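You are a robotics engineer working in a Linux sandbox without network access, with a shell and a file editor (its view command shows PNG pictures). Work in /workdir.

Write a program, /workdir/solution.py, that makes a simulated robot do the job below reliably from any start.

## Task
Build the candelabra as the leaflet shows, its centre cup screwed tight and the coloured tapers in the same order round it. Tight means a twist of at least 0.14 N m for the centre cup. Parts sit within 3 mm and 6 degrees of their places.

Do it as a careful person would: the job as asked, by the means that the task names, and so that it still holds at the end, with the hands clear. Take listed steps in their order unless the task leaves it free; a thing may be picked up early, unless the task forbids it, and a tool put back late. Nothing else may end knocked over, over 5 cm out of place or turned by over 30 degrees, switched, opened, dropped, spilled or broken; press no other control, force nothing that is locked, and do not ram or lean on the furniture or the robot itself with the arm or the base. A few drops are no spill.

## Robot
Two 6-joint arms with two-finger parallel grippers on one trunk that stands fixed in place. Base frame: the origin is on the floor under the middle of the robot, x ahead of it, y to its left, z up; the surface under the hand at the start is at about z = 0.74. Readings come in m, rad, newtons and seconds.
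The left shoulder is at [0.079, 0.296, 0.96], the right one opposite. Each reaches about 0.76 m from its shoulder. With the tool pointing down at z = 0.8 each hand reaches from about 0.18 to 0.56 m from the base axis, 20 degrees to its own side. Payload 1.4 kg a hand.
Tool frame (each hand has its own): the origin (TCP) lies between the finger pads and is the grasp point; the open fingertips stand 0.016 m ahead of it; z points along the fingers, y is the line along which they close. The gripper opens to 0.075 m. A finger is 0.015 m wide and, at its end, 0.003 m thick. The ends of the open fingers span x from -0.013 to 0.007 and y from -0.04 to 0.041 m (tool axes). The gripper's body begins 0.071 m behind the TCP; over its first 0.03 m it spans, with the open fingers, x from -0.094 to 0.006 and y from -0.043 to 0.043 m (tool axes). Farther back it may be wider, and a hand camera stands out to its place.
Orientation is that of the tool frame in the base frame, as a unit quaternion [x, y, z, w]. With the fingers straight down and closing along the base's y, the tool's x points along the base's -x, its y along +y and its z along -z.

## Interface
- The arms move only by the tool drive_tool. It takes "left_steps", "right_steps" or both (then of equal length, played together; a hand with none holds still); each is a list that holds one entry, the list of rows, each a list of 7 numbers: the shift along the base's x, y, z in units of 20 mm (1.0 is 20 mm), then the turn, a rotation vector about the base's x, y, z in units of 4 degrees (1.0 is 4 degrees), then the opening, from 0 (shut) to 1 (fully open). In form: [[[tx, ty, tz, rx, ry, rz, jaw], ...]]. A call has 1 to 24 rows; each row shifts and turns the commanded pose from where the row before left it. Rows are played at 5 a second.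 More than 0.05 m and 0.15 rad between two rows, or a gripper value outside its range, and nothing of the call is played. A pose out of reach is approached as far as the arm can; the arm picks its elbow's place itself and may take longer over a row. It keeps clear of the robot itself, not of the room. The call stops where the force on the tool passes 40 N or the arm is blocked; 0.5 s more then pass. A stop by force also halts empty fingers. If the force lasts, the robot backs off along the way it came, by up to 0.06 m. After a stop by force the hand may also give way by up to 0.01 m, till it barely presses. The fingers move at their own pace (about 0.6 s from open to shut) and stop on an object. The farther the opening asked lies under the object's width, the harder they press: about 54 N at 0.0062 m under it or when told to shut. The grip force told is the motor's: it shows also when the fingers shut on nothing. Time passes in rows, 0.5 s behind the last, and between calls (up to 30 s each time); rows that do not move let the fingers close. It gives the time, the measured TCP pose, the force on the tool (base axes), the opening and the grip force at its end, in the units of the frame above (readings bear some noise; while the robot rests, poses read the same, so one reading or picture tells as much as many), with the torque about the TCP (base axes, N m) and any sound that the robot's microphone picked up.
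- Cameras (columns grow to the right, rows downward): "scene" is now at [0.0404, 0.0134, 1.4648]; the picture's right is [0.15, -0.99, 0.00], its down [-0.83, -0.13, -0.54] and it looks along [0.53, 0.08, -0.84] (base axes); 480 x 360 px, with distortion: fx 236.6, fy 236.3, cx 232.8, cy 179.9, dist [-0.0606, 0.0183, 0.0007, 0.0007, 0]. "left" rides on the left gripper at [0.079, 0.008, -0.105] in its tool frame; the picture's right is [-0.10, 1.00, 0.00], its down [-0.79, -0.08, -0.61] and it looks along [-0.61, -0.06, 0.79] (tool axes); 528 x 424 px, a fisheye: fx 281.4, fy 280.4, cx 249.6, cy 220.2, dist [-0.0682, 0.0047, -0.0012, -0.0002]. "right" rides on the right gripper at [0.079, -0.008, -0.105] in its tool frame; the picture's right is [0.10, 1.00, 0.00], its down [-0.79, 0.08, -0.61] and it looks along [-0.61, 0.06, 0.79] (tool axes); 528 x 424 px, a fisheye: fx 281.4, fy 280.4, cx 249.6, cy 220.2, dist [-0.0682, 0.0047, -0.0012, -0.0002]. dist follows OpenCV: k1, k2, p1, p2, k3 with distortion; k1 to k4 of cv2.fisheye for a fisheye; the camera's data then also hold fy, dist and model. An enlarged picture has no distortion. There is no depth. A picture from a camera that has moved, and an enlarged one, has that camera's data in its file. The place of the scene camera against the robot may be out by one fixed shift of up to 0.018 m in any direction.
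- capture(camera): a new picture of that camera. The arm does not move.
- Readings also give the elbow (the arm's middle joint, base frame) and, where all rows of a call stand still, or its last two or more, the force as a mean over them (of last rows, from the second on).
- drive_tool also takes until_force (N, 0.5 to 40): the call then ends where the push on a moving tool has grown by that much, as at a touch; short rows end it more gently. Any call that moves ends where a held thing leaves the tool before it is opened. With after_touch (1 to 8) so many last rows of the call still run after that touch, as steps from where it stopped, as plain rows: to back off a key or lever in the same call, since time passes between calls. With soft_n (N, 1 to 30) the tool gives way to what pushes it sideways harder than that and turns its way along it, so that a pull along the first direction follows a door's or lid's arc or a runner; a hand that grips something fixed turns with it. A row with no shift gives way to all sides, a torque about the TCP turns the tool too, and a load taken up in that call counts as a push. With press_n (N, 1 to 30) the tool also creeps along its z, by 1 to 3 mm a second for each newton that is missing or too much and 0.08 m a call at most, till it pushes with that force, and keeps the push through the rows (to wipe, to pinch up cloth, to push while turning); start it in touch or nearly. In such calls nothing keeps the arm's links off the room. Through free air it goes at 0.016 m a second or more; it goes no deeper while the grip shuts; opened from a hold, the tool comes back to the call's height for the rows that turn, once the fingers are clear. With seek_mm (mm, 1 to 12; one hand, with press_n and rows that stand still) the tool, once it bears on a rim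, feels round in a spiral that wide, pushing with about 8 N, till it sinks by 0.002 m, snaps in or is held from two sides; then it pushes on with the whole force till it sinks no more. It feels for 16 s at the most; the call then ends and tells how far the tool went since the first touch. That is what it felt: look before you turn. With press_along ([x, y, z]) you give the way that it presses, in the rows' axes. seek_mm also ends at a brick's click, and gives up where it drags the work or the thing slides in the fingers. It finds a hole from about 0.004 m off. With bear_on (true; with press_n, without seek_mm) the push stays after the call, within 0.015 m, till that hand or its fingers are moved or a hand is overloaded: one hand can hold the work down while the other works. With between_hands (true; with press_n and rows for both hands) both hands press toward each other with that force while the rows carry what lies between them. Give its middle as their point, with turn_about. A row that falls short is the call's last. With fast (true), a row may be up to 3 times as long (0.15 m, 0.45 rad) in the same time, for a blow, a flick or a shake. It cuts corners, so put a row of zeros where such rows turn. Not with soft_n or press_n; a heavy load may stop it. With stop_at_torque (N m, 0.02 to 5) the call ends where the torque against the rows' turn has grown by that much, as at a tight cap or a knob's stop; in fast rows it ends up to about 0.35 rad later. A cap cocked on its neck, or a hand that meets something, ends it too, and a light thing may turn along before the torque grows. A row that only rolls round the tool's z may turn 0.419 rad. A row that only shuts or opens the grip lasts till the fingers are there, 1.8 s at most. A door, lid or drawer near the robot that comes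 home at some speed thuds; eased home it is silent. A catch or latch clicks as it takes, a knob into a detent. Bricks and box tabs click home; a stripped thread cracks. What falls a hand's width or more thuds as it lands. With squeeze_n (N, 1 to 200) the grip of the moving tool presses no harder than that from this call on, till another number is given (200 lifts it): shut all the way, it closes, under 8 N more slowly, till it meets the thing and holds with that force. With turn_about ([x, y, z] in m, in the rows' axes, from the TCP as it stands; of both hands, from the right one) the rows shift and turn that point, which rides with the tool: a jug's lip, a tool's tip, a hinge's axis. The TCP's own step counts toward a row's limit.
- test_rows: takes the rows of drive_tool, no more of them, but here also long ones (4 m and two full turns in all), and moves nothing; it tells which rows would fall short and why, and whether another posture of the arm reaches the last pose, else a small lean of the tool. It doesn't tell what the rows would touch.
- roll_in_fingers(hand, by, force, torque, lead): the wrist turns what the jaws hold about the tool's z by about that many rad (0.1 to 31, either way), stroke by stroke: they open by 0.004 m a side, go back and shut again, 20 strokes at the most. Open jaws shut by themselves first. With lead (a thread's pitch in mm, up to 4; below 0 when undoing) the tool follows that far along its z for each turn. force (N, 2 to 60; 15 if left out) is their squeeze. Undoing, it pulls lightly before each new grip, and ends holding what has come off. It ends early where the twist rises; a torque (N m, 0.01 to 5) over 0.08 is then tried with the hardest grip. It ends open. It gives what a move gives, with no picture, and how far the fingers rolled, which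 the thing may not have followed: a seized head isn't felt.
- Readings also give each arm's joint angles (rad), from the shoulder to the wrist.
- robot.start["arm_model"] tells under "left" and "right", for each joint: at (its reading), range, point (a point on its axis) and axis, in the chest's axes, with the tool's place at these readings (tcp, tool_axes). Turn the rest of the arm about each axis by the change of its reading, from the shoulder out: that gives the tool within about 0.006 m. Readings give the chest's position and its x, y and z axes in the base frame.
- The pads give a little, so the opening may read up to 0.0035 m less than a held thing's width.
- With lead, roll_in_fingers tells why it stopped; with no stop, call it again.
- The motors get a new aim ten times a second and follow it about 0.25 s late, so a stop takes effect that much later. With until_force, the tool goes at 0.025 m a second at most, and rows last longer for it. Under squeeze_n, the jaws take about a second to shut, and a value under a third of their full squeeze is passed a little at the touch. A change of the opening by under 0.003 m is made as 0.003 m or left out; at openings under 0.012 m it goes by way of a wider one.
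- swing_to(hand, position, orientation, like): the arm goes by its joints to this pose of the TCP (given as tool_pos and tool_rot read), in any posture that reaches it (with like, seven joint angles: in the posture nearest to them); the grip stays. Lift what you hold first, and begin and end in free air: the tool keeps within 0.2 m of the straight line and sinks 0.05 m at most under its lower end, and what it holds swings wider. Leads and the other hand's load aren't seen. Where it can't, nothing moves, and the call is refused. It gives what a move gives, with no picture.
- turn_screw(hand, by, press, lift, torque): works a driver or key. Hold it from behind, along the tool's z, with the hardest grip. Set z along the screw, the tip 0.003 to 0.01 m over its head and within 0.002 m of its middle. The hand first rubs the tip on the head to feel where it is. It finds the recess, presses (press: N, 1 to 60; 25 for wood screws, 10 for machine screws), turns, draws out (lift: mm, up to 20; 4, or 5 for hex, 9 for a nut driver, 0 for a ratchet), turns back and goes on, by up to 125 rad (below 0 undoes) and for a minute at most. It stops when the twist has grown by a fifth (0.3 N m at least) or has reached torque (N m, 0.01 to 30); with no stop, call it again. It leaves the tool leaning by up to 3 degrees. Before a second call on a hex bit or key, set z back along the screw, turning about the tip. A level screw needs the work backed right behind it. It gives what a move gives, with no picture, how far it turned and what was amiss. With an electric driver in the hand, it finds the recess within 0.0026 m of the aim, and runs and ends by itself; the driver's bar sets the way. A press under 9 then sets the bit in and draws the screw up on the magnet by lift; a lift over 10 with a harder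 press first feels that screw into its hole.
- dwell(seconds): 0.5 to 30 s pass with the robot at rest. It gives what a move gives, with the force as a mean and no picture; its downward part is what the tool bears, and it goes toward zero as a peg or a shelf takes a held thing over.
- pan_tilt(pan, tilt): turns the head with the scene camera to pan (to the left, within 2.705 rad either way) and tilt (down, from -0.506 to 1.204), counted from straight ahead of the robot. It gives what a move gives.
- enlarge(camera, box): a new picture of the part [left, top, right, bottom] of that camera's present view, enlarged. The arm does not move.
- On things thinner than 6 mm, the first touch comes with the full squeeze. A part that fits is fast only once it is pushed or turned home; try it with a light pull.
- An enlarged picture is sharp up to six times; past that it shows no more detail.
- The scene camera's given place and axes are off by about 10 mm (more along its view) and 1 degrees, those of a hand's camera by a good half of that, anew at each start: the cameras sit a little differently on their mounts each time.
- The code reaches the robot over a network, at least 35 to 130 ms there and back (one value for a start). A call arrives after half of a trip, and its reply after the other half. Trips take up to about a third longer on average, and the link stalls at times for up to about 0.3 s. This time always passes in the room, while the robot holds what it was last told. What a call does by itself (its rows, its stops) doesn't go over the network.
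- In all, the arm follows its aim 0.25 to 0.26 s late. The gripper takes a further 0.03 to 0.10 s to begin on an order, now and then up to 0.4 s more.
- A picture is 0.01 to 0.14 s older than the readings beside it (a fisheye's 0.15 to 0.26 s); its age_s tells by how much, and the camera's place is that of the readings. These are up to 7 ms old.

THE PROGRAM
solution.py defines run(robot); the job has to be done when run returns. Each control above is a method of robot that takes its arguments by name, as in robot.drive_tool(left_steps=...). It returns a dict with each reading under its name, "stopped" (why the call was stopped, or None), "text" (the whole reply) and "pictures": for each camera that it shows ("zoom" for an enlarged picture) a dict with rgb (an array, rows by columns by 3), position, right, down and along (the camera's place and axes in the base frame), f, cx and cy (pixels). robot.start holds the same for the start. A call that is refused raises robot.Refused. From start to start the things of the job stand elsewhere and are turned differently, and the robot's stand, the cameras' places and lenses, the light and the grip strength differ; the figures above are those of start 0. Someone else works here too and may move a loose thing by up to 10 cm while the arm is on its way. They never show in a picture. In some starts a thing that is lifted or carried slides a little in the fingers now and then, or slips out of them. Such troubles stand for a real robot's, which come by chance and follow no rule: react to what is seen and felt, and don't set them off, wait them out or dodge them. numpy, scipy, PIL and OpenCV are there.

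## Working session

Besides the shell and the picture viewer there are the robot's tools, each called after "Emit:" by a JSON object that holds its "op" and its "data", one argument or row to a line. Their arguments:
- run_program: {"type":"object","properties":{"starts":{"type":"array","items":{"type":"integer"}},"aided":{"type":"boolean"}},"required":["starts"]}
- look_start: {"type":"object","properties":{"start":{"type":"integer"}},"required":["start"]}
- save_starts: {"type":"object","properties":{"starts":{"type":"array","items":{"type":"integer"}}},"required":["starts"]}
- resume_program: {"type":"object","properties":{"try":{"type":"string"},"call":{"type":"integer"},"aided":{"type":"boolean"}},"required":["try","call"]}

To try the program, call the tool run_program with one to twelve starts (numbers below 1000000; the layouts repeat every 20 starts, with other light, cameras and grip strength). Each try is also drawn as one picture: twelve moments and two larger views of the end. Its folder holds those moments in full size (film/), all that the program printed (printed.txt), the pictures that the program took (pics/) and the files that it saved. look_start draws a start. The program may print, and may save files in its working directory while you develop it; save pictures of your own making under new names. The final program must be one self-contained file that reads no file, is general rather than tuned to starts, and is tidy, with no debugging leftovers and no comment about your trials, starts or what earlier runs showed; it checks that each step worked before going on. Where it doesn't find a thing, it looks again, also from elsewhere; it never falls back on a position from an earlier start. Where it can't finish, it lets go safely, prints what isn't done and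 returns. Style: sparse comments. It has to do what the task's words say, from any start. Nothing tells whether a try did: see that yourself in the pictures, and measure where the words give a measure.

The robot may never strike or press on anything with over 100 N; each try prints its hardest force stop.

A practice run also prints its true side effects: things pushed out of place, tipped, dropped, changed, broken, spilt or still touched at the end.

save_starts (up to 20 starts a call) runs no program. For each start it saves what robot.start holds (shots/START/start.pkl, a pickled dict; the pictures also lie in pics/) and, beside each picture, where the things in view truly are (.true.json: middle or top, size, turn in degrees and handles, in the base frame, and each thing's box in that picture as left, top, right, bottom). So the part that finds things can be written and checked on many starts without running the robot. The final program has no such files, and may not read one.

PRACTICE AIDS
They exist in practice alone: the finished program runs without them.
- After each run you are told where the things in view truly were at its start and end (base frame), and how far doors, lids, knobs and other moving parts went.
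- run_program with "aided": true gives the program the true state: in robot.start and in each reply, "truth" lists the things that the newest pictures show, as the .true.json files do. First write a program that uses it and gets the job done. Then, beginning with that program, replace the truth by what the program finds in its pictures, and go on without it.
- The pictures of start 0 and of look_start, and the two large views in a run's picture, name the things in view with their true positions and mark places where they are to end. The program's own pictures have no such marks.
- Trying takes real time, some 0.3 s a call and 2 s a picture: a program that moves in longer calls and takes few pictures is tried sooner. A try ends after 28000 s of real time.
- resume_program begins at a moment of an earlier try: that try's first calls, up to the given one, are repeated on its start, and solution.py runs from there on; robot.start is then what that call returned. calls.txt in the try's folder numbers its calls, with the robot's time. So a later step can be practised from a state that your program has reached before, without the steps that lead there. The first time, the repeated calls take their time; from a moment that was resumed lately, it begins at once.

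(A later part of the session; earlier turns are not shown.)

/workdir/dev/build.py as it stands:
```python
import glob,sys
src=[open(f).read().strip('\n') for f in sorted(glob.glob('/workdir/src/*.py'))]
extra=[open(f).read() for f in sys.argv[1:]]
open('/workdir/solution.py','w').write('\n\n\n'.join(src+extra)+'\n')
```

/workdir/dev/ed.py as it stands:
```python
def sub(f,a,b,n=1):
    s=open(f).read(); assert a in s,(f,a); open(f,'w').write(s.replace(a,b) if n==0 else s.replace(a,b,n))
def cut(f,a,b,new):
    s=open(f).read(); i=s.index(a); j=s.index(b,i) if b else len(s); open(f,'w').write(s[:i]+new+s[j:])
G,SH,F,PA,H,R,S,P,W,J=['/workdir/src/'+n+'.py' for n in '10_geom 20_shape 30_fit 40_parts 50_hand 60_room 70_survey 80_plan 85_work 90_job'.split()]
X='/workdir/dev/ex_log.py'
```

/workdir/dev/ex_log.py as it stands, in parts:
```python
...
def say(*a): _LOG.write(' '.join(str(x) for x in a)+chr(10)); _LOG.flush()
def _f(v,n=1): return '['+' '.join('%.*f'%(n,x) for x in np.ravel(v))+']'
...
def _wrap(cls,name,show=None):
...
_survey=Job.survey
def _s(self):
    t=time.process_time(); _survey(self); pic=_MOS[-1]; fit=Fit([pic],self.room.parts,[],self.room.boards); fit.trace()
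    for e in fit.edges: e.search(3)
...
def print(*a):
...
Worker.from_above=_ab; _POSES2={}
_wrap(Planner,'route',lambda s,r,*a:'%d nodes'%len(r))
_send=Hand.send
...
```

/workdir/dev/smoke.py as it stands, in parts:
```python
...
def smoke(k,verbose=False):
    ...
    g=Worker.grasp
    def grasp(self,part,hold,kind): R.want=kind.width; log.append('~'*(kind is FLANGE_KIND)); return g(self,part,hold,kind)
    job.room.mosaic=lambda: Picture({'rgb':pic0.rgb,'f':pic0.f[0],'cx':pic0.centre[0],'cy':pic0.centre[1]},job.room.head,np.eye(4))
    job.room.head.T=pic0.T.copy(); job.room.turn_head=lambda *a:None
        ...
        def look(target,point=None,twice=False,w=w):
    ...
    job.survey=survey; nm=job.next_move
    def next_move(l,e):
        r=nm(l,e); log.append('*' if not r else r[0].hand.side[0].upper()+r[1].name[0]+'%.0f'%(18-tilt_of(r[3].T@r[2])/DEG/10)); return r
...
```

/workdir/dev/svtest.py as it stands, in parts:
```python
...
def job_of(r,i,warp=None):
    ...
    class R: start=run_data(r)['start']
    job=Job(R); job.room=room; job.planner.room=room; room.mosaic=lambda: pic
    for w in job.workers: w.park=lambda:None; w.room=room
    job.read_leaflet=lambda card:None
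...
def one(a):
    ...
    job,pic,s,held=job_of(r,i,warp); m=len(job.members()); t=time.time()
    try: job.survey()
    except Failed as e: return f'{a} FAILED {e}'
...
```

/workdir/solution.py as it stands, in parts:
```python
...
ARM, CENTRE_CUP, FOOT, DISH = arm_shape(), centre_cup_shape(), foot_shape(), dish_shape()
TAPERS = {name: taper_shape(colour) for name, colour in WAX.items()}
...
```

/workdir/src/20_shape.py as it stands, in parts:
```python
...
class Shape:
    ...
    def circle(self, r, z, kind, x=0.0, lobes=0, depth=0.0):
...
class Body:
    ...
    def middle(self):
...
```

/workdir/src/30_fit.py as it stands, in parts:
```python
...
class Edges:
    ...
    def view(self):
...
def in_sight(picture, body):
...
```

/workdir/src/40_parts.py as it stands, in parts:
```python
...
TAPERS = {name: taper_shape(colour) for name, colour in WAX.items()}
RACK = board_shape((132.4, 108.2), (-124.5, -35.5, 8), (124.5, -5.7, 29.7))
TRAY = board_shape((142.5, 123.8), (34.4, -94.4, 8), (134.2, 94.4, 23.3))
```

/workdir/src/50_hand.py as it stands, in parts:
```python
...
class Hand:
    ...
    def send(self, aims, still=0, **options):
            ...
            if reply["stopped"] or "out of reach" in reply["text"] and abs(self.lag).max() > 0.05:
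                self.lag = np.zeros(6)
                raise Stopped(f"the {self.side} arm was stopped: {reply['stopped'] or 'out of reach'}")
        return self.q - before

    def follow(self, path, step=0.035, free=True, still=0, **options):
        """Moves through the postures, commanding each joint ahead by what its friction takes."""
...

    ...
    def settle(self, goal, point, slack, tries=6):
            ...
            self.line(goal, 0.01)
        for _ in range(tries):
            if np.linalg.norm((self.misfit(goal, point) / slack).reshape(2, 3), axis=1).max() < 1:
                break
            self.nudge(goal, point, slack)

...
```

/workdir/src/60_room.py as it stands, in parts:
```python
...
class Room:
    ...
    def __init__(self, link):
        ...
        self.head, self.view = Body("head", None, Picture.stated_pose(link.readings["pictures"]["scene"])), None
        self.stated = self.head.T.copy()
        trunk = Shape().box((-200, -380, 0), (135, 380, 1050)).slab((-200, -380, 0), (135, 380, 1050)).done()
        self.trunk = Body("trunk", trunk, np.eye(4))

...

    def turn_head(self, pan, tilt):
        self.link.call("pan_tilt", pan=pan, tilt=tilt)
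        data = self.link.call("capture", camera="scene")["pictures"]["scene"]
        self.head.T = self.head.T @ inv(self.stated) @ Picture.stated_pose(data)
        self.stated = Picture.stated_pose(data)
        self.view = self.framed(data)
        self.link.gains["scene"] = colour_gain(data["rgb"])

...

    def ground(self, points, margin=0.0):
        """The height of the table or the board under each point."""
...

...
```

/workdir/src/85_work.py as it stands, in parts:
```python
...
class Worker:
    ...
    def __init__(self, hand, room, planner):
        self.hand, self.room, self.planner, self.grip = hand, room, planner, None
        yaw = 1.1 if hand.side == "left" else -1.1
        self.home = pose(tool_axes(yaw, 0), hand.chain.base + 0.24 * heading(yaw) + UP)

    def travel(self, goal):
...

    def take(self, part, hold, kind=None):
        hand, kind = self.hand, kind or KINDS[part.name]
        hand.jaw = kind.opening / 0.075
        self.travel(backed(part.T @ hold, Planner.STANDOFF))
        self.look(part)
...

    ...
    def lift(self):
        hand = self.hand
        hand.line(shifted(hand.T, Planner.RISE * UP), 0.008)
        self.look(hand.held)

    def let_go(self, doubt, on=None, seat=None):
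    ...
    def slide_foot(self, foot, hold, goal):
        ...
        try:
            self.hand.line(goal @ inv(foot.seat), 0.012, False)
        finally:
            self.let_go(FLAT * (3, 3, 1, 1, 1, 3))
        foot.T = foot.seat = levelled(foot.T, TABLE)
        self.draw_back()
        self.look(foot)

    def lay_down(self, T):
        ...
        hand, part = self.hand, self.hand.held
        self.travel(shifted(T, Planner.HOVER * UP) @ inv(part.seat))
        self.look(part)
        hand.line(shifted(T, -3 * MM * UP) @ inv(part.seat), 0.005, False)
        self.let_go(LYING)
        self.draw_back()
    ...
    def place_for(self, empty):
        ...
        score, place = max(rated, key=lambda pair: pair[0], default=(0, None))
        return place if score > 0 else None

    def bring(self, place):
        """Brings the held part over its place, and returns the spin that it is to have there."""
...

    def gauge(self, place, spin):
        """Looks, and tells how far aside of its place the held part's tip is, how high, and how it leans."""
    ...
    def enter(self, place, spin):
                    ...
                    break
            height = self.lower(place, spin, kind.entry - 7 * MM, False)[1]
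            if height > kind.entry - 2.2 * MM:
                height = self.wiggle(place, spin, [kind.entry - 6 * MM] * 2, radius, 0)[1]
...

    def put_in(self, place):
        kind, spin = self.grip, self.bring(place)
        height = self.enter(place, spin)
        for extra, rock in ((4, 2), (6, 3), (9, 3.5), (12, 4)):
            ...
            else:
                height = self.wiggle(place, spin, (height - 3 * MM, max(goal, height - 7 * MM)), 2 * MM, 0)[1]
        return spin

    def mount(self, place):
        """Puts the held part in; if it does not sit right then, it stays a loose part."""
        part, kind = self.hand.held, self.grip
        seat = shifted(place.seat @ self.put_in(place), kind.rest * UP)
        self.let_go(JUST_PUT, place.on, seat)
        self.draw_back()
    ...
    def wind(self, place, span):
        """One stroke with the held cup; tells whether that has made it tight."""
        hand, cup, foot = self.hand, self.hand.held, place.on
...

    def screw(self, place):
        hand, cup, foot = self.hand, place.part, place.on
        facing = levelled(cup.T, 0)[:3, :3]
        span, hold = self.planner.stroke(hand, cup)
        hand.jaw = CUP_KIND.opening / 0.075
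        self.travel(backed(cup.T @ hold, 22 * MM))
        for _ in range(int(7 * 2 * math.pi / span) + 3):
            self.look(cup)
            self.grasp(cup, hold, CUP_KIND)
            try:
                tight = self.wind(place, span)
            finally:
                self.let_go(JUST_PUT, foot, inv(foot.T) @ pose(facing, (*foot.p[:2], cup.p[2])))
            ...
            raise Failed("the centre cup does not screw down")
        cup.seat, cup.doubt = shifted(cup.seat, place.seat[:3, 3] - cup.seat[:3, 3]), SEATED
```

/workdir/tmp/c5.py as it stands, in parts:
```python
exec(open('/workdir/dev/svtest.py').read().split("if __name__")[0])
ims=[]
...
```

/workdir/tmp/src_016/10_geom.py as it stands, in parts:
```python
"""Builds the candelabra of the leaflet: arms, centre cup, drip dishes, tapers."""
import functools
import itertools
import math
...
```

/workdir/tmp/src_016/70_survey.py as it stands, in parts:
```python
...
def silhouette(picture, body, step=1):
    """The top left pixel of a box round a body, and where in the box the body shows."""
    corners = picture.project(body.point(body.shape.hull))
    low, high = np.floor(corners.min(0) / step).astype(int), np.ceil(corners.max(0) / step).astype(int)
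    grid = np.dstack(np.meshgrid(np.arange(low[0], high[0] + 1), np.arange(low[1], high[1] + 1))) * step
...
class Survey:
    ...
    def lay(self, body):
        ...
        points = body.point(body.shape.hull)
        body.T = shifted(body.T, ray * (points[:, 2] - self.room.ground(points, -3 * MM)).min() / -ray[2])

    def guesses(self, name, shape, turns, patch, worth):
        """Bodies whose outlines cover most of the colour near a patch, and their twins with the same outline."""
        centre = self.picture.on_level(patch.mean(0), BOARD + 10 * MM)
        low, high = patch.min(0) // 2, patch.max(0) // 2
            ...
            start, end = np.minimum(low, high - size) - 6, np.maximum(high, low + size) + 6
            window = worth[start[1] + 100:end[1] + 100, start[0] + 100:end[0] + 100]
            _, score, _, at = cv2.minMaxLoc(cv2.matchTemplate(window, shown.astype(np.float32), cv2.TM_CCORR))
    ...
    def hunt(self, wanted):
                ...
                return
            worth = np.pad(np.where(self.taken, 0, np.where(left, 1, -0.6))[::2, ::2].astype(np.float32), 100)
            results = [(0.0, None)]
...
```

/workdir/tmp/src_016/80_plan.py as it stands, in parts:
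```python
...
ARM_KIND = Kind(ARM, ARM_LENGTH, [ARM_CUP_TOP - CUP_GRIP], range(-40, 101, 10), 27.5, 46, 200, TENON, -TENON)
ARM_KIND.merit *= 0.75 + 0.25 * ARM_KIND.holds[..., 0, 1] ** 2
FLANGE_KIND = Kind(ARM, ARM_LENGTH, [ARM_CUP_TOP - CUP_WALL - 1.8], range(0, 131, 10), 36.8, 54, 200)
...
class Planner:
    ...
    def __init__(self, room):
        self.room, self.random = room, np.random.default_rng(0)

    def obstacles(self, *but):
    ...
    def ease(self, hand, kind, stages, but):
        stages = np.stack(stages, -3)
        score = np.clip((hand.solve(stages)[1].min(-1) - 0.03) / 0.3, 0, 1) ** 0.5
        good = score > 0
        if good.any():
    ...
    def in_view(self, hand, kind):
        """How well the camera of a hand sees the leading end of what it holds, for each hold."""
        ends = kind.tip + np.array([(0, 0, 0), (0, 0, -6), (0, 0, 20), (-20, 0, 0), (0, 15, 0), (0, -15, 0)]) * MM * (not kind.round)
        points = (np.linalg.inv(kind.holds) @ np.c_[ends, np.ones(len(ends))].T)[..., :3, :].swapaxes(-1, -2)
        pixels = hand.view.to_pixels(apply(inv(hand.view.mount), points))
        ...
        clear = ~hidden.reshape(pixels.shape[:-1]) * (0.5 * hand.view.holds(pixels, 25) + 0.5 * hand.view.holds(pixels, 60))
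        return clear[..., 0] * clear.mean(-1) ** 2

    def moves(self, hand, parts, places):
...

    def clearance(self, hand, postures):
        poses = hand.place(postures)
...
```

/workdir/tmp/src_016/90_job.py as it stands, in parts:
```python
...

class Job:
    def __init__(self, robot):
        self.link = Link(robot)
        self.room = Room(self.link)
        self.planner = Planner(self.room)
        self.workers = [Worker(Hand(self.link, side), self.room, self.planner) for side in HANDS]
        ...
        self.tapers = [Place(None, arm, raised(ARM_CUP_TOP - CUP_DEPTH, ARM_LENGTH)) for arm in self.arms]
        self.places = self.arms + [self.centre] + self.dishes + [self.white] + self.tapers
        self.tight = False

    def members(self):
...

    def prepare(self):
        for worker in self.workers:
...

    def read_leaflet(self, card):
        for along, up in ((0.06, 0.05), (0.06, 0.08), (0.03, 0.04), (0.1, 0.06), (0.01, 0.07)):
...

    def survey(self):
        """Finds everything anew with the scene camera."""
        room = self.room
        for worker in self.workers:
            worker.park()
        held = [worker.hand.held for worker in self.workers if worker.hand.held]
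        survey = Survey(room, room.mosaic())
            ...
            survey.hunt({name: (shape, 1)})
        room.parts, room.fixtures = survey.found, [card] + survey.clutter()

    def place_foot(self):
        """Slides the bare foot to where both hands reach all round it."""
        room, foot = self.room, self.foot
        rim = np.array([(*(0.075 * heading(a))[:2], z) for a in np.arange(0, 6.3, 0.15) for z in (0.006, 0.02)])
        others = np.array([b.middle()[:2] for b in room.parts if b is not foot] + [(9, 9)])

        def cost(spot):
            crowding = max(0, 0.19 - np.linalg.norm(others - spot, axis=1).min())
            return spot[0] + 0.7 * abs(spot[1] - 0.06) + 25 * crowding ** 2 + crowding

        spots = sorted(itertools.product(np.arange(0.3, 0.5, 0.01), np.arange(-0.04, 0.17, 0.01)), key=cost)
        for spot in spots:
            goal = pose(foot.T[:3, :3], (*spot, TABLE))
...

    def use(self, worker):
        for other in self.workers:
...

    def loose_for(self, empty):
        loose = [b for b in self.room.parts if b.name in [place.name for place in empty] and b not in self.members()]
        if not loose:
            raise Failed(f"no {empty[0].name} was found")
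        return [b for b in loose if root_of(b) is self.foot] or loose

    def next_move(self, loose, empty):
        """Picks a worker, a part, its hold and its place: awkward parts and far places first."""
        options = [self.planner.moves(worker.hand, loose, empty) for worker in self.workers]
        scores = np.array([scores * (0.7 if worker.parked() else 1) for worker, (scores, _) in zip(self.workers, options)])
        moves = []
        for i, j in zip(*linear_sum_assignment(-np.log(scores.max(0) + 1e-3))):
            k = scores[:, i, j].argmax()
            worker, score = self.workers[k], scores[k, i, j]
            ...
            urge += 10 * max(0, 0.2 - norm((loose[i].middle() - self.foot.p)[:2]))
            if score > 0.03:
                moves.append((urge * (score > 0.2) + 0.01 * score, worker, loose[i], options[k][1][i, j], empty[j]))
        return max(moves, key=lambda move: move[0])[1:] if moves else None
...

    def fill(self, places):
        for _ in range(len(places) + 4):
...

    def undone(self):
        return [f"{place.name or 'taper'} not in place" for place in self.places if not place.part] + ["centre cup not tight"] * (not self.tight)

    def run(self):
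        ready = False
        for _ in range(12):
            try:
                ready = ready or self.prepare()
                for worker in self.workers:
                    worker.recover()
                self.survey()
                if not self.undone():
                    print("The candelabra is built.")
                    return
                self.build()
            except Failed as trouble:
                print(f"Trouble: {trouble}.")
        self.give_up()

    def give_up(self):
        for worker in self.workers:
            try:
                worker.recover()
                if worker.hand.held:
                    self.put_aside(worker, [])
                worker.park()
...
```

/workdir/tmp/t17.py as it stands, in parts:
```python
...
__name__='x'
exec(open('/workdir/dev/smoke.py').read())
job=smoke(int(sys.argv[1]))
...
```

```bash
cd /workdir && cat > tmp/e1.py <<'E'
exec(open('/workdir/dev/ed.py').read())
sub(G,'import functools\n','import contextlib\nimport functools\n')
# --- survey
sub(S,'''    corners = picture.project(body.point(body.shape.hull))
''','''    corners = np.clip(picture.project(body.point(body.shape.hull)), -60, (picture.width + 60, picture.height + 60))
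''')
sub(S,'''        body.T = shifted(body.T, ray * (points[:, 2] - self.room.ground(points, -3 * MM)).min() / -ray[2])
''','''        body.T = shifted(body.T, ray * (points[:, 2] - self.room.ground(points, -3 * MM)).min() / -ray[2])
        higher = np.array([shifted(body.T, -by * MM * ray) for by in range(0, 40, 4)])
        gaps = self.room.gaps(higher, [body.shape.hull], self.room.boards + self.named("foot"), 0.0)[0]
        body.T = higher[np.argmax(gaps > -4 * MM)]
''')
sub(S,'''worth[start[1] + 100:end[1] + 100, start[0] + 100:end[0] + 100]''','''worth[start[1] + 400:end[1] + 400, start[0] + 400:end[0] + 400]''')
sub(S,'''.astype(np.float32), 100)''','''.astype(np.float32), 400)''')
sub(R,'''    def turn_head(self, pan, tilt):
        self.link.call("pan_tilt", pan=pan, tilt=tilt)
''','''    def turn_head(self, pan, tilt):
        if (pan, tilt) == self.gaze:
            return
        self.link.call("pan_tilt", pan=pan, tilt=tilt)
''')
sub(R,'''        self.view = self.framed(data)
''','''        self.view, self.gaze = self.framed(data), (pan, tilt)
''')
sub(R,'''        self.stated = self.head.T.copy()
''','''        self.stated, self.gaze = self.head.T.copy(), None
''')
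sub(R,'''    def ground(self''','''    def assembly(self, body):
        """A body and all that sits on it, each after its bearer."""
        return [body] + [part for other in self.parts if other.on is body for part in self.assembly(other)]

    def move(self, body, T):
        body.T = T
        for part in self.assembly(body)[1:]:
            part.T = part.on.T @ part.seat

    def ground(self''')
# --- hand
sub(H,'''                self.lag = np.zeros(6)
                raise''','''                self.lag = np.zeros(6)
                if not reply["stopped"]:
                    self.ease_off()
                raise''')
sub(H,'''    def follow(self''','''    def ease_off(self):
        """Takes back a command that has run far ahead of the arm."""
        position = np.array(self.reading("tool_pos")) + 6 * MM * UP
        self.link.call("swing_to", hand=self.side, position=position.tolist(), orientation=list(self.reading("tool_rot")),
                       like=list(self.reading("joint angles")))
        self.update()

    def follow(self''')
sub(H,'''        for _ in range(tries):
            if np.linalg.norm((self.misfit(goal, point) / slack).reshape(2, 3), axis=1).max() < 1:
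                break
''','''        for done in range(tries):
            misfit = self.misfit(goal, point)
            if np.linalg.norm((misfit / slack).reshape(2, 3), axis=1).max() < 1:
                break
            if done and norm(misfit[:3]) > 9 * MM:
                raise Failed(f"something is in the way of the {self.side} hand")
''')
# --- planner
sub(P,'ARM_KIND.merit *= 0.75 + 0.25 * ARM_KIND.holds[..., 0, 1] ** 2','''# Held across, an arm swivels between the pads when it is pressed in.
ARM_KIND.merit *= 0.55 + 0.45 * abs(ARM_KIND.holds[..., 0, 1])''')
sub(P,'''        self.room, self.random = room, np.random.default_rng(0)
''','''        self.room, self.random, self.spoilt = room, np.random.default_rng(0), []

    @contextlib.contextmanager
    def attempt(self, T):
        """Hand poses in which a step has failed are avoided later."""
        self.spoilt.append(T)
        yield
        self.spoilt.pop()
''')
sub(P,'''        stages = np.stack(stages, -3)
        score = np.clip((hand.solve(stages)[1].min(-1) - 0.03) / 0.3, 0, 1) ** 0.5
''','''        P, stages = stages[0], np.stack(stages, -3)
        score = np.clip((hand.solve(stages)[1].min(-1) - 0.03) / 0.3, 0, 1) ** 0.5
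        for T in self.spoilt:
            alike = (P[..., :3, :3] * T[:3, :3]).sum((-1, -2)) > 1 + 2 * math.cos(20 * DEG)
            score[alike & (np.linalg.norm(P[..., :3, 3] - T[:3, 3], axis=-1) < 20 * MM)] *= 0.3
''')
cut(P,'''        ends = kind.tip + np.array''','''        points = (np.linalg''','''        around = np.array([(0, 0, 0), (0, 0, -8), (0, 0, 20), (-12, 0, 0), (-25, 0, 0), (0, 15, 0), (0, -15, 0)]) * MM
        ends = kind.tip + around * (not kind.round)
''')
sub(P,'''        return clear[..., 0] * clear.mean(-1) ** 2
''','''        steep = unit((kind.holds @ hand.view.mount)[..., :3, 3] - kind.tip)[..., 2]
        return clear[..., 0] * clear.mean(-1) ** 3 * np.clip((steep - 0.05) / 0.35, 0.3 if kind.round else 0.05, 1)
''')
sub(P,'''    def clearance(self''','''    def lookout(self, hand, point):
        """A pose from which a hand's camera looks down on a point, past its fingers; None if there is none."""
        mount = hand.view.mount
        turns = np.array([tool_axes(yaw, lean) for yaw, lean in self.random.uniform((-3.1, -0.7), (3.1, 0.5), (150, 2))])
        rays = turns @ unit(mount[:3, 2] - 0.4 * mount[:3, 1])
        poses = np.array([pose(R, point - 0.33 * ray - R @ mount[:3, 3]) for R, ray in zip(turns, rays)])
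        q, room = hand.solve(poses)
        scores = -rays[:, 2] * (room > 0.1) * (self.clearance(hand, q)[0] > 30 * MM)
        return poses[scores.argmax()] if scores.max() > 0.5 else None

    def clearance(self''')
# --- worker
sub(W,'''        yaw = 1.1 if hand.side == "left" else -1.1
        self.home = pose(tool_axes(yaw, 0), hand.chain.base + 0.24 * heading(yaw) + UP)
''','''        self.home = self.aloft(1.1)

    def aloft(self, outward):
        yaw = outward if self.hand.side == "left" else -outward
        return pose(tool_axes(yaw, 0), self.hand.chain.base + 0.24 * heading(yaw) + UP)

    def calibrate(self):
        for outward in (0, 0.4, -0.3, 0.8):
            self.hand.follow([self.hand.solve(self.aloft(outward))[0]], still=1)
            if self.hand.calibrate():
                return
        raise Failed(f"the {self.hand.side} camera does not show the fingers")
''')
sub(W,'''    def take(self, part''','''    def scan(self, name, point):
        """Looks round a point for a lost part, and tells whether it is there."""
        room, picture = self.room, self.hand.picture(point[None], 200)
        survey = Survey(room, picture)
        for body in room.parts + room.fixtures[:1] + [self.hand.body]:
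            if in_sight(picture, body):
                survey.add(body)
        known = len(survey.found)
        survey.hunt({name: (SHAPES[name], len(survey.named(name)) + 1)})
        for body in survey.found[known:]:
            body.doubt = 2 * LYING
            room.parts.append(body)
        return len(survey.found) > known

    def take(self, part''')
sub(PA,'''RACK = board_shape''','''SHAPES = {"arm": ARM, "centre cup": CENTRE_CUP, "dish": DISH, **TAPERS}
RACK = board_shape''')
cut(W,'''        self.travel(backed(part.T @ hold, Planner.STANDOFF))''','''
    def grasp(''','''        with self.planner.attempt(part.T @ hold):
            self.travel(backed(part.T @ hold, Planner.STANDOFF))
            self.look(part)
            hand.line(backed(part.T @ hold, 28 * MM))
            self.look(part)
            self.grasp(part, hold, kind)
''')
sub(W,'''        hand.line(shifted(hand.T, Planner.RISE * UP), 0.008)
        self.look(hand.held)
''','''        goal = shifted(hand.T, Planner.RISE * UP)
        for _ in range(2):
            if goal[2, 3] - hand.T[2, 3] > 8 * MM:
                hand.line(goal, 0.008)
''')
cut(W,'''        try:
            self.hand.line(goal @ inv(foot.seat)''','''        self.draw_back()
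        self.look(foot)''','''        try:
            for _ in range(2):
                self.hand.line(goal @ inv(foot.seat), 0.012, False)
        finally:
            self.let_go(FLAT * (3, 3, 1, 1, 1, 3))
            foot.seat = levelled(foot.T, TABLE)
            self.room.move(foot, foot.seat)
''')
sub(W,'''        self.travel(shifted(T, Planner.HOVER * UP) @ inv(part.seat))
        self.look(part)
''','''        self.travel(shifted(T, Planner.HOVER * UP) @ inv(part.seat))
        with contextlib.suppress(Failed):
            self.look(part)
''')
sub(W,'''            hand.line(shifted(hand.T, Planner.RISE * UP), 0.008)
        else:''','''            self.lift()
        else:''')
sub(W,'''        return place if score > 0 else None''','''        return place if score > 0.1 else None''')
cut(W,'''    def bring(self, place)''','''    def gauge(''','''    def spin_for(self, place):
        """How the held part is best turned about its axis, if it is round."""
        hand, part = self.hand, self.hand.held
        spins = SPINS if self.grip.round else SPINS[:1]
        scores = self.planner.to_put(hand, part, place.T, spins @ inv(part.seat))
        if not scores.any():
            raise Failed(f"the {part.name} can't be put in as it is held")
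        return spins[np.argmax(scores * (1 + 0.3 * (np.roll(scores, 1) + np.roll(scores, -1))))]

''')
sub(W,'''                    break
            height = self.lower(place, spin, kind.entry - 7''','''                    break
            if aside > 5 * MM:
                break
            height = self.lower(place, spin, kind.entry - 7''')
sub(W,'''    def put_in(self, place):
        kind, spin = self.grip, self.bring(place)
''','''    def put_in(self, place, spin):
        kind = self.grip
        self.travel(shifted(place.T @ spin, (kind.entry + Planner.HOVER) * UP) @ inv(self.hand.held.seat))
        self.look(place.on, place.T[:3, 3])
''')
sub(W,''', 2 * MM, 0)[1]
        return spin
''',''', 2 * MM, 0)[1]
''')
cut(W,'''        part, kind = self.hand.held, self.grip
        seat = shifted(place.seat @ self.put_in''','''        self.let_go(JUST_PUT, place.on''','''        part, spin = self.hand.held, self.spin_for(place)
        seat = shifted(place.seat @ spin, self.grip.rest * UP)
        with self.planner.attempt(place.T @ spin @ inv(part.seat)):
            self.put_in(place, spin)
''')
sub(W,'''        self.travel(backed(cup.T @ hold, 22 * MM))
        for _ in range(int(7''','''        self.travel(backed(cup.T @ hold, 22 * MM))
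        self.planner.spoilt.append(cup.T @ hold)
        for _ in range(int(7''')
sub(W,'''        cup.seat, cup.doubt = shifted(cup.seat, place''','''        self.planner.spoilt.pop()
        cup.seat, cup.doubt = shifted(cup.seat, place''')
# --- job
sub(J,'''        self.places = self.arms + [self.centre] + self.dishes + [self.white] + self.tapers
        self.tight = False
''','''        self.stages = [self.arms, [self.centre], self.dishes, [self.white], self.tapers]
        self.places = [place for stage in self.stages for place in stage]
        self.tight = self.fresh = False
''')
sub(J,'''class Job:
''','''class Job:
    GAZES = (0.1, 0.95), (0.3, 0.88), (-0.1, 1.02)
    EASY, PATIENCE = 0.35, 14

''')
cut(J,'''    def prepare(self)''','''    def read_leaflet''','')
sub(J,'''    def survey(self):
        """Finds everything anew with the scene camera."""
        room = self.room
        for worker in self.workers:
            worker.park()
''','''    def survey(self, gaze):
        """Finds everything anew with the scene camera."""
        room = self.room
        for worker in self.workers:
            worker.recover()
            worker.park()
        room.turn_head(*gaze)
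''')
sub(J,'''[card] + survey.clutter()
''','''[card] + survey.clutter()
        self.fresh = True

    def search(self, name):
        """Looks over the table with the hands' cameras for a part that the scene camera does not show."""
        for x, y in ((0.55, 0.1), (0.55, -0.2), (0.3, -0.2), (0.3, 0.1), (0.3, 0.4), (0.55, 0.4)):
            worker, point = self.workers[y < 0], np.array([x, y, TABLE])
            T = self.planner.lookout(worker.hand, point)
            if T is not None:
                self.use(worker).travel(T)
                if worker.scan(name, point):
                    return True
        return False
''')
cut(J,'''    def place_foot(self)''','''    def use(self''','''    def slides_clear(self, goal):
        """Whether the foot, with its arms, can slide and turn to a pose."""
        room, foot, riders = self.room, self.foot, self.room.assembly(self.foot)
        rim = np.array([(*(0.075 * heading(a))[:2], z) for a in np.arange(0, 6.3, 0.15) for z in (0.006, 0.02)])
        way = [nudged(foot.T, between(foot.T, goal) * share) for share in np.linspace(0.15, 1, 20)]
        groups = [rim] + [apply(body.seat, KINDS[body.name].skin) for body in riders if body.on is foot]
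        things, ground = room.gaps(way, groups, self.planner.obstacles(*riders))
        return room.inside(goal[:3, 3]) > 0.09 and things.min() > 0.012 and ground.min() > 0.003

    def foot_spot(self):
        """Where both hands reach all round the foot, and how much better that is than where it stands."""
        foot, riders = self.foot, self.room.assembly(self.foot)
        others = np.array([b.middle()[:2] for b in self.room.parts if b not in riders] + [(9, 9)])

        def cost(spot):
            crowding = max(0, 0.19 - np.linalg.norm(others - spot, axis=1).min())
            return spot[0] + 0.7 * abs(spot[1] - 0.06) + 25 * crowding ** 2 + crowding

        for spot in sorted(itertools.product(np.arange(0.3, 0.5, 0.01), np.arange(-0.04, 0.17, 0.01)), key=cost):
            if cost(spot) < cost(foot.p[:2]) and self.slides_clear(pose(foot.T[:3, :3], (*spot, TABLE))):
                return np.array([*spot, TABLE]), cost(foot.p[:2]) - cost(spot)
        return foot.p, 0

    def socket_scores(self, loose, empty):
        return np.max([self.planner.moves(worker.hand, loose, empty)[0].max(0) for worker in self.workers], 0)

    def move_foot(self, loose, empty):
        """Slides and turns the foot if it stands badly or no empty socket is easy; tells whether it did."""
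        planner, foot, start = self.planner, self.foot, self.foot.T
        spot, gain = self.foot_spot()
        now, astray = self.socket_scores(loose, empty), gain > (0.05 if self.members() else 0.025)
        if now.max() > self.EASY and not astray:
            return False
        takes = np.array([planner.to_take(worker.hand, foot) * FOOT_KIND.merit for worker in self.workers])
        options = [(0 if astray else np.minimum(now, 0.55).sum() + 0.1, None)]
        for turn in range(-144, 145, 18) if self.members() else range(-24, 37, 12):
            goal = pose(rot(turn * DEG * UP) @ start[:3, :3], spot)
            if not self.slides_clear(goal):
                continue
            way = np.array([nudged(start, between(start, goal) * share) for share in (0.25, 0.5, 0.75)])
            self.room.move(foot, goal)
            grips = takes * [planner.to_put(w.hand, foot, goal, FOOT_KIND.holds)
                             * (w.hand.solve(way[:, None, None] @ FOOT_KIND.holds)[1].min(0) > 0.08) for w in self.workers]
            if grips.max() > 0.15:
                value = np.minimum(self.socket_scores(loose, empty), 0.55).sum() * min(1, 0.5 + grips.max()) - 3e-4 * abs(turn)
                best = np.unravel_index(grips.argmax(), grips.shape)
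                options.append((value + astray, (self.workers[best[0]], FOOT_KIND.holds[best[1:]], goal)))
            self.room.move(foot, start)
        choice = max(options, key=lambda option: option[0])[1]
        if choice:
            self.use(choice[0]).slide_foot(foot, *choice[1:])
        return bool(choice)

''')
cut(J,'''    def loose_for(self''','''    def next_move''','''    def loose_for(self, empty):
        """The parts for some places; one that sits crooked on the candelabra comes first."""
        loose = [b for b in self.room.parts if b.name in [place.name for place in empty] and b not in self.members()]
        if loose:
            return [b for b in loose if root_of(b) is self.foot] or loose
        if self.fresh and self.search(empty[0].name):
            return self.loose_for(empty)
        raise Failed(f"no {empty[0].name} was found")

''')
sub(J,'''        scores = np.array([scores * (0.7 if worker.parked() else 1) for worker, (scores, _) in zip(self.workers, options)])''','''        scores = np.array([scores * (0.8 if worker.parked() else 1) for worker, (scores, _) in zip(self.workers, options)])''')
sub(J,'''            if score > 0.03:
                moves.append((urge * (score > 0.2) + 0.01 * score''','''            if score > 0.04:
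                moves.append((urge * (score > 0.8 * self.EASY) + 0.01 * score''')
sub(J,'''        for i, j in zip(*linear_sum_assignment(-np.log(scores.max(0) + 1e-3))):
''','''        best = scores.max(0)
        for i, j in [*zip(*linear_sum_assignment(-np.log(best + 1e-3))), np.unravel_index(best.argmax(), best.shape)]:
''')
cut(J,'''    def fill(self, places)''','''    def undone(self''','''    def fill(self, empty):
        """Works toward filling one of the empty places; tells whether things have to be found anew after that."""
        worker = next((w for w in self.workers if w.hand.held), None)
        if worker:
            place = worker.place_for(empty)
            if not place:
                self.put_aside(worker, [place for place in empty if place.name == worker.hand.held.name])
                return True
        else:
            loose = self.loose_for(empty)
            if empty[0] in self.arms and self.move_foot(loose, empty):
                return False
            move = self.next_move(loose, empty)
            if not move:
                self.shift_loose(loose, empty)
                return True
            worker, part, hold, place = move
            self.use(worker).take(part, hold)
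            worker.lift()
            worker.look(part)
        self.use(worker).mount(place)
        return False

    def tighten(self):
        worker = max(self.workers, key=lambda w: self.planner.stroke(w.hand, self.centre.part)[0] * (0.7 if w.parked() else 1))
        self.use(worker).screw(self.centre)
        self.tight = True

    def step(self):
        """Does the next thing that the leaflet asks for; tells whether things have to be found anew after that."""
        for stage in self.stages:
            if stage is self.dishes and not self.tight:
                self.tighten()
                return False
            empty = [place for place in stage if not place.part]
            if empty:
                return self.fill(empty)
        return True

''')
cut(J,'''    def run(self):''','''    def give_up''','''    def run(self):
        """Goes on for as long as it gets further; each trouble is followed by a new look at everything."""
        uncalibrated, stale, least, idle = list(self.workers), True, len(self.undone()), 0
        while idle < self.PATIENCE:
            try:
                while uncalibrated:
                    uncalibrated[-1].calibrate()
                    uncalibrated.pop()
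                if stale:
                    self.survey(self.GAZES[idle // 3 % len(self.GAZES)])
                    if not self.undone():
                        print("The candelabra is built.")
                        return
                stale = self.step()
            except Failed as trouble:
                print(f"Trouble: {trouble}.")
                stale = True
            left, self.fresh = len(self.undone()), False
            least, idle = min(least, left), 0 if left < least else idle + 1
        self.give_up()

''')
sub(X,'''def _s(self):
    t=time.process_time(); _survey(self);''','''def _s(self,g):
    t=time.process_time(); _survey(self,g);''')
sub(X,"_wrap(Planner,'route'","_wrap(Worker,'scan',lambda s,r,*a:str(r)); _wrap(Hand,'ease_off')\n_wrap(Planner,'route'")
sub('/workdir/dev/svtest.py','job.survey()','job.survey(None)')
sub('/workdir/dev/svtest.py','room.mosaic=lambda: pic','room.mosaic=lambda: pic; room.turn_head=lambda *a:None')
sub('/workdir/dev/svtest.py','w.park=lambda:None;','w.park=w.recover=lambda:None;')
sub('/workdir/dev/svtest.py','job.survey(None)','job.survey(())')
E
python3 tmp/e1.py; cat dev/smoke.py
```

```text
import sys; sys.path.insert(0,'/workdir/dev')
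exec(open('/workdir/dev/devlib.py').read())
def smoke(k,verbose=False):
    d,_,_,pic0=survey_data(k)
    class Robot:
        class Refused(Exception): pass
        start=d['start']
        def __init__(s): s.r=dict(s.start); s.cmd={}; s.t=0; s.n=0; s.tw=0; s.rows=0
        def drive_tool(s,**kw):
            side='left' if 'left_steps' in kw else 'right'; h=[w.hand for w in job.workers if w.hand.side==side][0]
            T=s.cmd.get(side,h.chain.place(h.q)); rows=kw[side+'_steps'][0]; s.n+=1; s.t+=0.7+.2*len(rows); q=h.q.copy()
            for r in rows:
                st=np.array(r[:6])*np.repeat([.02,4*DEG],3)
                if norm(st[:3])>.05 or norm(st[3:])>.15: raise s.Refused('row')
                T=nudged(T,st); a=h.chain.solve(T)[0]; q=np.clip(q,a-h.PLAY,a+h.PLAY)
            s.cmd[side]=T; A=h.chain.place(q); j=np.array(s.r[side+'_joint angles']); j[h.chain.moving]=q
            w=rows[-1][6]*.075 or s.want
            s.tw+= 'stop_at_torque' in kw
            s.r.update({side+'_joint angles':j,side+'_tool_pos':A[:3,3],side+'_tool_rot':Rotation.from_matrix(A[:3,:3]).as_quat(),side+'_gripper_width':w,side+'_torque':[0,0,.5*(s.tw>8)],'stopped':None,'text':'','pictures':{}})
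            return dict(s.r)
    R=Robot(); job=Job(R); log=[]
    g=Worker.grasp
    def grasp(self,part,hold,kind): R.want=kind.width; log.append('~'*(kind is FLANGE_KIND)); return g(self,part,hold,kind)
    job.room.mosaic=lambda: Picture({'rgb':pic0.rgb,'f':pic0.f[0],'cx':pic0.centre[0],'cy':pic0.centre[1]},job.room.head,np.eye(4))
    job.room.head.T=pic0.T.copy(); job.room.turn_head=lambda *a:None
    for w in job.workers:
        w.hand.calibrate=lambda:None
        def look(target,point=None,twice=False,w=w):
            R.t+=1.5; R.n+=1
            if target.on and target.on is not w.hand.body: target.T=target.on.T@target.seat
        w.look=look; w.grasp=lambda p,h,k,w=w:grasp(w,p,h,k)
    def leaf(card):
        for p,n in zip(job.tapers,['teal','yellow','orange','pink','blue']): p.name=n
    job.read_leaflet=leaf; sv=job.survey; first=[1]
    def survey():
        if first: first.pop(); sv()
        else:
            for w in job.workers: w.park()
    job.survey=survey; nm=job.next_move
    def next_move(l,e):
        r=nm(l,e); log.append('*' if not r else r[0].hand.side[0].upper()+r[1].name[0]+'%.0f'%(18-tilt_of(r[3].T@r[2])/DEG/10)); return r
    job.next_move=next_move
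    rt=job.planner.route; stats=[]
    def route(h,goal):
        t=time.time(); p=rt(h,goal); P=np.vstack([h.q,p]); stats.append((time.time()-t,len(p),abs(np.diff(P,axis=0)).max(1).sum()/(abs(P[0]-P[-1]).max()+.1))); return p
    job.planner.route=route
    out=[]; globals()['print']=lambda *a: out.append(' '.join(map(str,a))[:70])
    t=time.time()
    try: job.run()
    finally: del globals()['print']
    print(k,'%.0fs sim %.0f calls %d'%(time.time()-t,R.t,R.n),job.foot.p[:2],''.join(log),list(dict.fromkeys(out)),np.max(stats,0).round(1),flush=True); return job
if __name__=='__main__':
    for k in map(int,sys.argv[1:]): smoke(k)
```

```bash
cd /workdir && python3 - <<'E'
exec(open('/workdir/dev/ed.py').read())
K='/workdir/dev/smoke.py'
sub(K,'w.hand.calibrate=lambda:None','w.hand.calibrate=lambda:True')
sub(K,'''    def survey():
        if first: first.pop(); sv()''','''    def survey(g):
        if first:
            first.pop(); sv(g)
            if os.environ.get('FOOT'): job.foot.T=job.foot.seat=shifted(job.foot.T,np.array([.0,.0,0]))''')
sub(K,'''r=nm(l,e); log.append('*' if not r else r[0].hand.side[0].upper()+r[1].name[0]+'%.0f'%(18-tilt_of(r[3].T@r[2])/DEG/10)); return r''','''r=nm(l,e); log.append('* ' if not r else r[0].hand.side[0].upper()+r[1].name[0]+'%.0f:%.0f '%(18-tilt_of(r[3].T@r[2])/DEG/10,10*job.planner.moves(r[0].hand,[r[1]],[r[3]])[0].max())); return r
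    for w in job.workers:
        def slide(foot,hold,goal,w=w): log.append('F%.0f '%(between(foot.T,goal)[5]/DEG)); return Worker.slide_foot(w,foot,hold,goal)
        w.slide_foot=slide''')
E
(python3 dev/smoke.py 2 3 4 5 8 9 > tmp/s1.txt 2>&1 & python3 dev/smoke.py 10 13 14 16 17 19 > tmp/s2.txt 2>&1; wait); cat tmp/s1.txt tmp/s2.txt | cut -c1-330
```

```text
2 47s sim 764 calls 418 [0.3901 0.0701] F12 La2:5 La4:10 La2:10 La1:5 La2:10 Lc3:10 Rd3:6 Rd4:5 Rd3:7 Rd3:7 Rd0:9 Rd2:9 Rw3:10 Rt6:9 Rb4:10 Ry3:10 Rp5:10 Ro3:10  ['The candelabra is built.'] [1.6 4.  2.6]
3 57s sim 771 calls 419 [0.3502 0.0598] F12 La4:10 La0:7 La2:10 La4:7 La1:10 Lc3:10 Rd4:6 Rd3:10 Rd3:7 Rd2:9 Rd2:8 Rd0:10 Rw3:10 Ry4:7 Rt3:10 Ro3:10 Rb3:10 Rp3:10  ['The candelabra is built.'] [1.9 3.  2.3]
4 68s sim 792 calls 435 [0.3901 0.1002] F-24 La2:10 La1:3 La2:10 La4:8 * La2:10 Lc3:10 Ld2:7 Rd3:10 Rd2:8 Rd3:6 Rd2:8 Rd3:1 Rw4:10 Ry6:4 Ro4:10 Rt4:10 Rp3:10 Rb3:10  ['The candelabra is built.'] [3.1 3.  2.2]
5 73s sim 782 calls 423 [0.3403 0.1599] F0 La5:3 La2:10 La3:5 La1:6 La2:8 Lc3:10 Ld0:5 Rd3:10 Rd3:7 Rd2:9 Ld3:8 Ld3:6 Lw4:10 Ry6:5 Rt6:9 Ro4:10 Rb3:10 Rp5:10  ['The candelabra is built.'] [5.2 4.  3.5]
8 48s sim 773 calls 420 [0.3301 0.0601] F-12 La5:9 La3:10 La1:6 La2:10 La1:10 Lc3:10 Rd3:10 Rd3:6 Rd2:9 Rd2:9 Rd2:9 Rd2:8 Rw3:10 Rt4:10 Ry3:10 Rb3:10 Ro3:10 Rp3:10  ['The candelabra is built.'] [2.  4.  2.4]
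9 49s sim 800 calls 427 [0.3401 0.1201] F12 La5:5 La3:10 La1:7 La1:6 La2:10 Lc3:10 Ld2:5 Rd3:7 Rd3:7 Rd2:8 Rd2:10 Ld0:8 Lw6:9 Rb4:10 Rt6:9 Ry4:10 Rp3:10 Ro3:10  ['The candelabra is built.'] [3.9 3.  1.9]
10 53s sim 769 calls 419 [0.35 0.09] F0 La5:9 La3:9 La3:10 La2:10 La0:8 Lc3:10 Rd3:7 Rd3:7 Rd2:10 Ld0:9 Ld3:7 Rd0:10 Rw3:10 Rt6:9 Ry4:9 Rb3:10 Ro3:10 Rp3:10  ['The candelabra is built.'] [1.8 4.  2.1]
13 77s sim 803 calls 434 [0.3301 0.14  ] F0 La3:10 La2:10 La0:8 La1:10 * La5:8 Lc3:10 Rd3:6 Rd3:8 Rd2:9 Rd0:9 Ld2:7 Ld4:4 Lw6:9 Ry4:10 Rt6:9 Rb4:10 Ro3:10 Rp3:10  ['The candelabra is built.'] [2.7 4.  2.7]
14 79s sim 835 calls 447 [0.38 0.06] F24 La2:10 La2:10 La5:7 La1:9 * ~* ~La5:4 Lc3:10 Rd3:6 Rd4:4 Rd2:8 Rd3:7 Rd2:10 Rd0:10 Rw3:10 Rb6:8 Rt4:10 Rp3:10 Ry3:10 Ro3:10  ['The candelabra is built.'] [3.6 3.  1.7]
16 82s sim 816 calls 437 [0.4    0.1601] F-12 La5:5 La2:10 La3:10 La1:6 La5:4 Lc3:10 Ld2:8 Rd3:8 Rd2:9 Rd4:4 Ld3:5 Ld3:7 Lw6:9 Ro4:10 Rt6:9 Rb4:10 Rp5:10 * Ly3:10  ['The candelabra is built.'] [6.1 5.  3.9]
17 63s sim 831 calls 448 [0.34 0.04] F-24 La3:9 La2:10 La2:10 F126 La3:10 * ~La3:7 Lc3:10 Rd3:10 Rd3:7 Rd2:9 Rd2:8 Rd2:8 Rd0:9 Rw3:10 Rt4:10 Rb4:10 Ry3:10 Rp3:10 Ro3:10  ['The candelabra is built.'] [2.4 4.  2. ]
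19 85s sim 786 calls 431 [0.4    0.0899] F-12 La4:5 La2:10 La1:5 La2:10 * ~La2:10 Lc3:10 Ld3:4 Rd3:7 Rd3:3 Rd2:10 Rd0:9 Rd4:3 Rw4:10 Rt6:9 Ry4:9 Rb4:10 Ro3:10 Rp5:10  ['The candelabra is built.'] [8.3 3.  2.4]
```

```bash
cd /workdir && cat > tmp/e1.py <<'E'
exec(open('/workdir/dev/ed.py').read())
sub(J,'''                return False
            move = self.next_move''','''                return False
            if empty == self.tapers:
                self.turn_order(loose)
            move = self.next_move''')
sub(J,'''    def use(self''','''    def turn_order(self, loose):
        """The order of the tapers may begin at any arm: picks the beginning that suits the hands best."""
        names = [place.name for place in self.tapers]
        orders = [names[k:] + names[:k] for k in range(5)]
        scores = [self.place_scores(loose, [Place(name, p.base, p.seat) for name, p in zip(order, self.tapers)]) for order in orders]
        for place, name in zip(self.tapers, orders[np.log(np.array(scores) + 0.01).sum(1).argmax()]):
            place.name = name

    def use(self''')
sub(J,'socket_scores','place_scores',0)
cut(W,'''    def screw(self, place)''',None,'''    def screw(self, place):
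        hand, cup = self.hand, place.part
        span, hold = self.planner.stroke(hand, cup)
        hand.jaw = CUP_KIND.opening / 0.075
        with self.planner.attempt(cup.T @ hold):
            self.travel(backed(cup.T @ hold, 22 * MM))
            tight = any(self.stroke(place, span, hold) for _ in range(int(7 * 2 * math.pi / span) + 3))
            self.draw_back()
            if not tight or (cup.p - place.T[:3, 3])[2] > 1.8 * MM:
                raise Failed("the centre cup does not screw down")
        cup.seat, cup.doubt = shifted(cup.seat, place.seat[:3, 3] - cup.seat[:3, 3]), SEATED
''')
sub(W,'''    def screw(self''','''    def stroke(self, place, span, hold):
        """Grips the cup, winds it, and goes back with open fingers unless it is tight."""
        hand, cup, foot = self.hand, place.part, place.on
        facing = levelled(cup.T, 0)[:3, :3]
        self.look(cup)
        self.grasp(cup, hold, CUP_KIND)
        try:
            tight = self.wind(place, span)
        finally:
            self.let_go(JUST_PUT, foot, inv(foot.T) @ pose(facing, (*foot.p[:2], cup.p[2])))
            cup.T = foot.T @ cup.seat
        if not tight:
            start = shifted(cup.T @ hold, 3 * MM * UP)
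            turned = wrap(bearing(start[:3, 1]) - bearing(hand.T[:3, 1]) - span / 2) + span / 2
            self.circle(foot, turned_about(start, foot.p, rot(-turned * UP)), turned, free=True)
        return tight

    def screw(self''')
sub(W,'''"""One stroke with the held cup; tells whether that has made it tight."""''','''"""Turns the held cup; tells whether that has made it tight."""''')
E
python3 tmp/e1.py; cat > dev/ex_t.py <<'E'
def _t(self):
    for w in self.workers: w.calibrate()
    self.survey(self.GAZES[1]); self.survey(self.GAZES[2]); room=self.room
    for name in ('arm','dish'):
        loose=[b for b in room.parts if b.name==name]; b=max(loose,key=lambda b:tilt_of(b.T)); 
        hidden=[x for x in loose if x is not b]; room.parts.remove(b)
        r=self.search(name); say('SEARCH',name,r,_f(b.p,3),_f(between(b.T,room.parts[-1].T)/np.repeat([MM,DEG],3)))
    h=self.workers[0].hand; q=h.q.copy(); h.ease_off(); say('EASE',_f(h.q-q,3),h.link.readings['text'][:300])
    for w in self.workers: w.park()
Job.run=_t
E
python3 dev/smoke.py 16 | cut -c1-330; python3 dev/build.py dev/ex_log.py dev/ex_t.py
```

```text
16 89s sim 787 calls 422 [0.4    0.1601] F-12 La5:5 La2:10 La3:10 La1:6 La5:4 Lc3:10 Ld2:8 Rd3:8 Rd2:9 Rd4:4 Ld3:5 Ld3:7 Lw6:9 Rb6:8 Ry4:9 Rp4:9 Ro3:10 Lt4:10  ['The candelabra is built.'] [4.6 4.  2.3]
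```

Emit:
{"op": "run_program", "data": {
  "starts": [34,23]
}}

```text
start 34: the program ran to its end; ended at 66 s after 36 calls; force stops 0; side effects: none; picture: runs/017_start34/film.png
truly, at the start (base frame, m): candelabra foot middle [0.506, 0.02, 0.794], turned 127.0 degrees; candelabra arm middle [0.357, 0.354, 0.759], turned -26.0 degrees; candelabra arm middle [0.435, 0.354, 0.78], turned 85.0 degrees; candelabra arm middle [0.487, 0.35, 0.78], turned 85.0 degrees; candelabra arm middle [0.538, 0.345, 0.78], turned 85.0 degrees; candelabra arm middle [0.671, 0.319, 0.753], turned -116.0 degrees; drip dish middle [0.378, -0.257, 0.754], turned -88.0 degrees; blue taper middle [0.601, -0.333, 0.807], turned -88.0 degrees; drip dish middle [0.381, -0.342, 0.754], turned -88.0 degrees; teal taper middle [0.538, -0.267, 0.807], turned -88.0 degrees; drip dish middle [0.385, -0.427, 0.754], turned -88.0 degrees; yellow taper middle [0.604, -0.401, 0.807], turned -88.0 degrees; drip dish middle [0.511, -0.203, 0.752], turned -146.0 degrees; orange taper middle [0.544, -0.403, 0.807], turned -88.0 degrees; drip dish middle [0.466, -0.338, 0.754], turned -88.0 degrees; pink taper middle [0.598, -0.265, 0.807], turned -88.0 degrees
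truly, at the end (base frame, m): candelabra foot middle [0.506, 0.02, 0.794], turned 127.0 degrees; candelabra arm middle [0.357, 0.354, 0.759], turned -26.0 degrees; candelabra arm middle [0.435, 0.354, 0.78], turned 85.0 degrees; candelabra arm middle [0.487, 0.35, 0.78], turned 85.0 degrees; candelabra arm middle [0.538, 0.345, 0.78], turned 85.0 degrees; candelabra arm middle [0.671, 0.319, 0.753], turned -116.0 degrees; drip dish middle [0.378, -0.257, 0.754], turned -88.0 degrees; blue taper middle [0.601, -0.333, 0.807], turned -88.0 degrees; drip dish middle [0.381, -0.342, 0.754], turned -88.0 degrees; teal taper middle [0.538, -0.267, 0.807], turned -88.0 degrees; drip dish middle [0.385, -0.427, 0.754], turned -88.0 degrees; yellow taper middle [0.604, -0.401, 0.807], turned -88.0 degrees; drip dish middle [0.511, -0.203, 0.752], turned -146.0 degrees; orange taper middle [0.544, -0.403, 0.807], turned -88.0 degrees; drip dish middle [0.466, -0.338, 0.754], turned -88.0 degrees; pink taper middle [0.598, -0.265, 0.807], turned -88.0 degrees

start 23: the program ran to its end; ended at 74 s after 36 calls; force stops 0; side effects: none; picture: runs/017_start23/film.png
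truly, at the start (base frame, m): candelabra foot middle [0.516, 0.082, 0.794], turned -45.0 degrees; candelabra arm middle [0.341, 0.357, 0.78], turned 90.0 degrees; candelabra arm middle [0.393, 0.357, 0.78], turned 90.0 degrees; candelabra arm middle [0.445, 0.357, 0.78], turned 90.0 degrees; candelabra arm middle [0.497, 0.357, 0.78], turned 90.0 degrees; candelabra arm middle [0.603, 0.405, 0.765], turned -83.0 degrees; drip dish middle [0.341, -0.136, 0.754], turned -5.0 degrees; blue taper middle [0.558, -0.276, 0.807], turned -93.0 degrees; drip dish middle [0.338, -0.263, 0.754], turned -93.0 degrees; teal taper middle [0.502, -0.205, 0.807], turned -93.0 degrees; drip dish middle [0.333, -0.348, 0.754], turned -93.0 degrees; yellow taper middle [0.554, -0.344, 0.807], turned -93.0 degrees; drip dish middle [0.428, -0.183, 0.754], turned -93.0 degrees; orange taper middle [0.494, -0.341, 0.807], turned -93.0 degrees; drip dish middle [0.423, -0.268, 0.754], turned -93.0 degrees; pink taper middle [0.562, -0.208, 0.807], turned -93.0 degrees
truly, at the end (base frame, m): candelabra foot middle [0.516, 0.082, 0.794], turned -45.0 degrees; candelabra arm middle [0.341, 0.357, 0.78], turned 90.0 degrees; candelabra arm middle [0.393, 0.357, 0.78], turned 90.0 degrees; candelabra arm middle [0.445, 0.357, 0.78], turned 90.0 degrees; candelabra arm middle [0.497, 0.357, 0.78], turned 90.0 degrees; candelabra arm middle [0.603, 0.405, 0.765], turned -83.0 degrees; drip dish middle [0.341, -0.136, 0.754], turned -5.0 degrees; blue taper middle [0.558, -0.276, 0.807], turned -93.0 degrees; drip dish middle [0.338, -0.263, 0.754], turned -93.0 degrees; teal taper middle [0.502, -0.205, 0.807], turned -93.0 degrees; drip dish middle [0.333, -0.348, 0.754], turned -93.0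 degrees; yellow taper middle [0.554, -0.344, 0.807], turned -93.0 degrees; drip dish middle [0.428, -0.183, 0.754], turned -93.0 degrees; orange taper middle [0.494, -0.341, 0.807], turned -93.0 degrees; drip dish middle [0.423, -0.268, 0.754], turned -93.0 degrees; pink taper middle [0.562, -0.208, 0.807], turned -93.0 degrees
```

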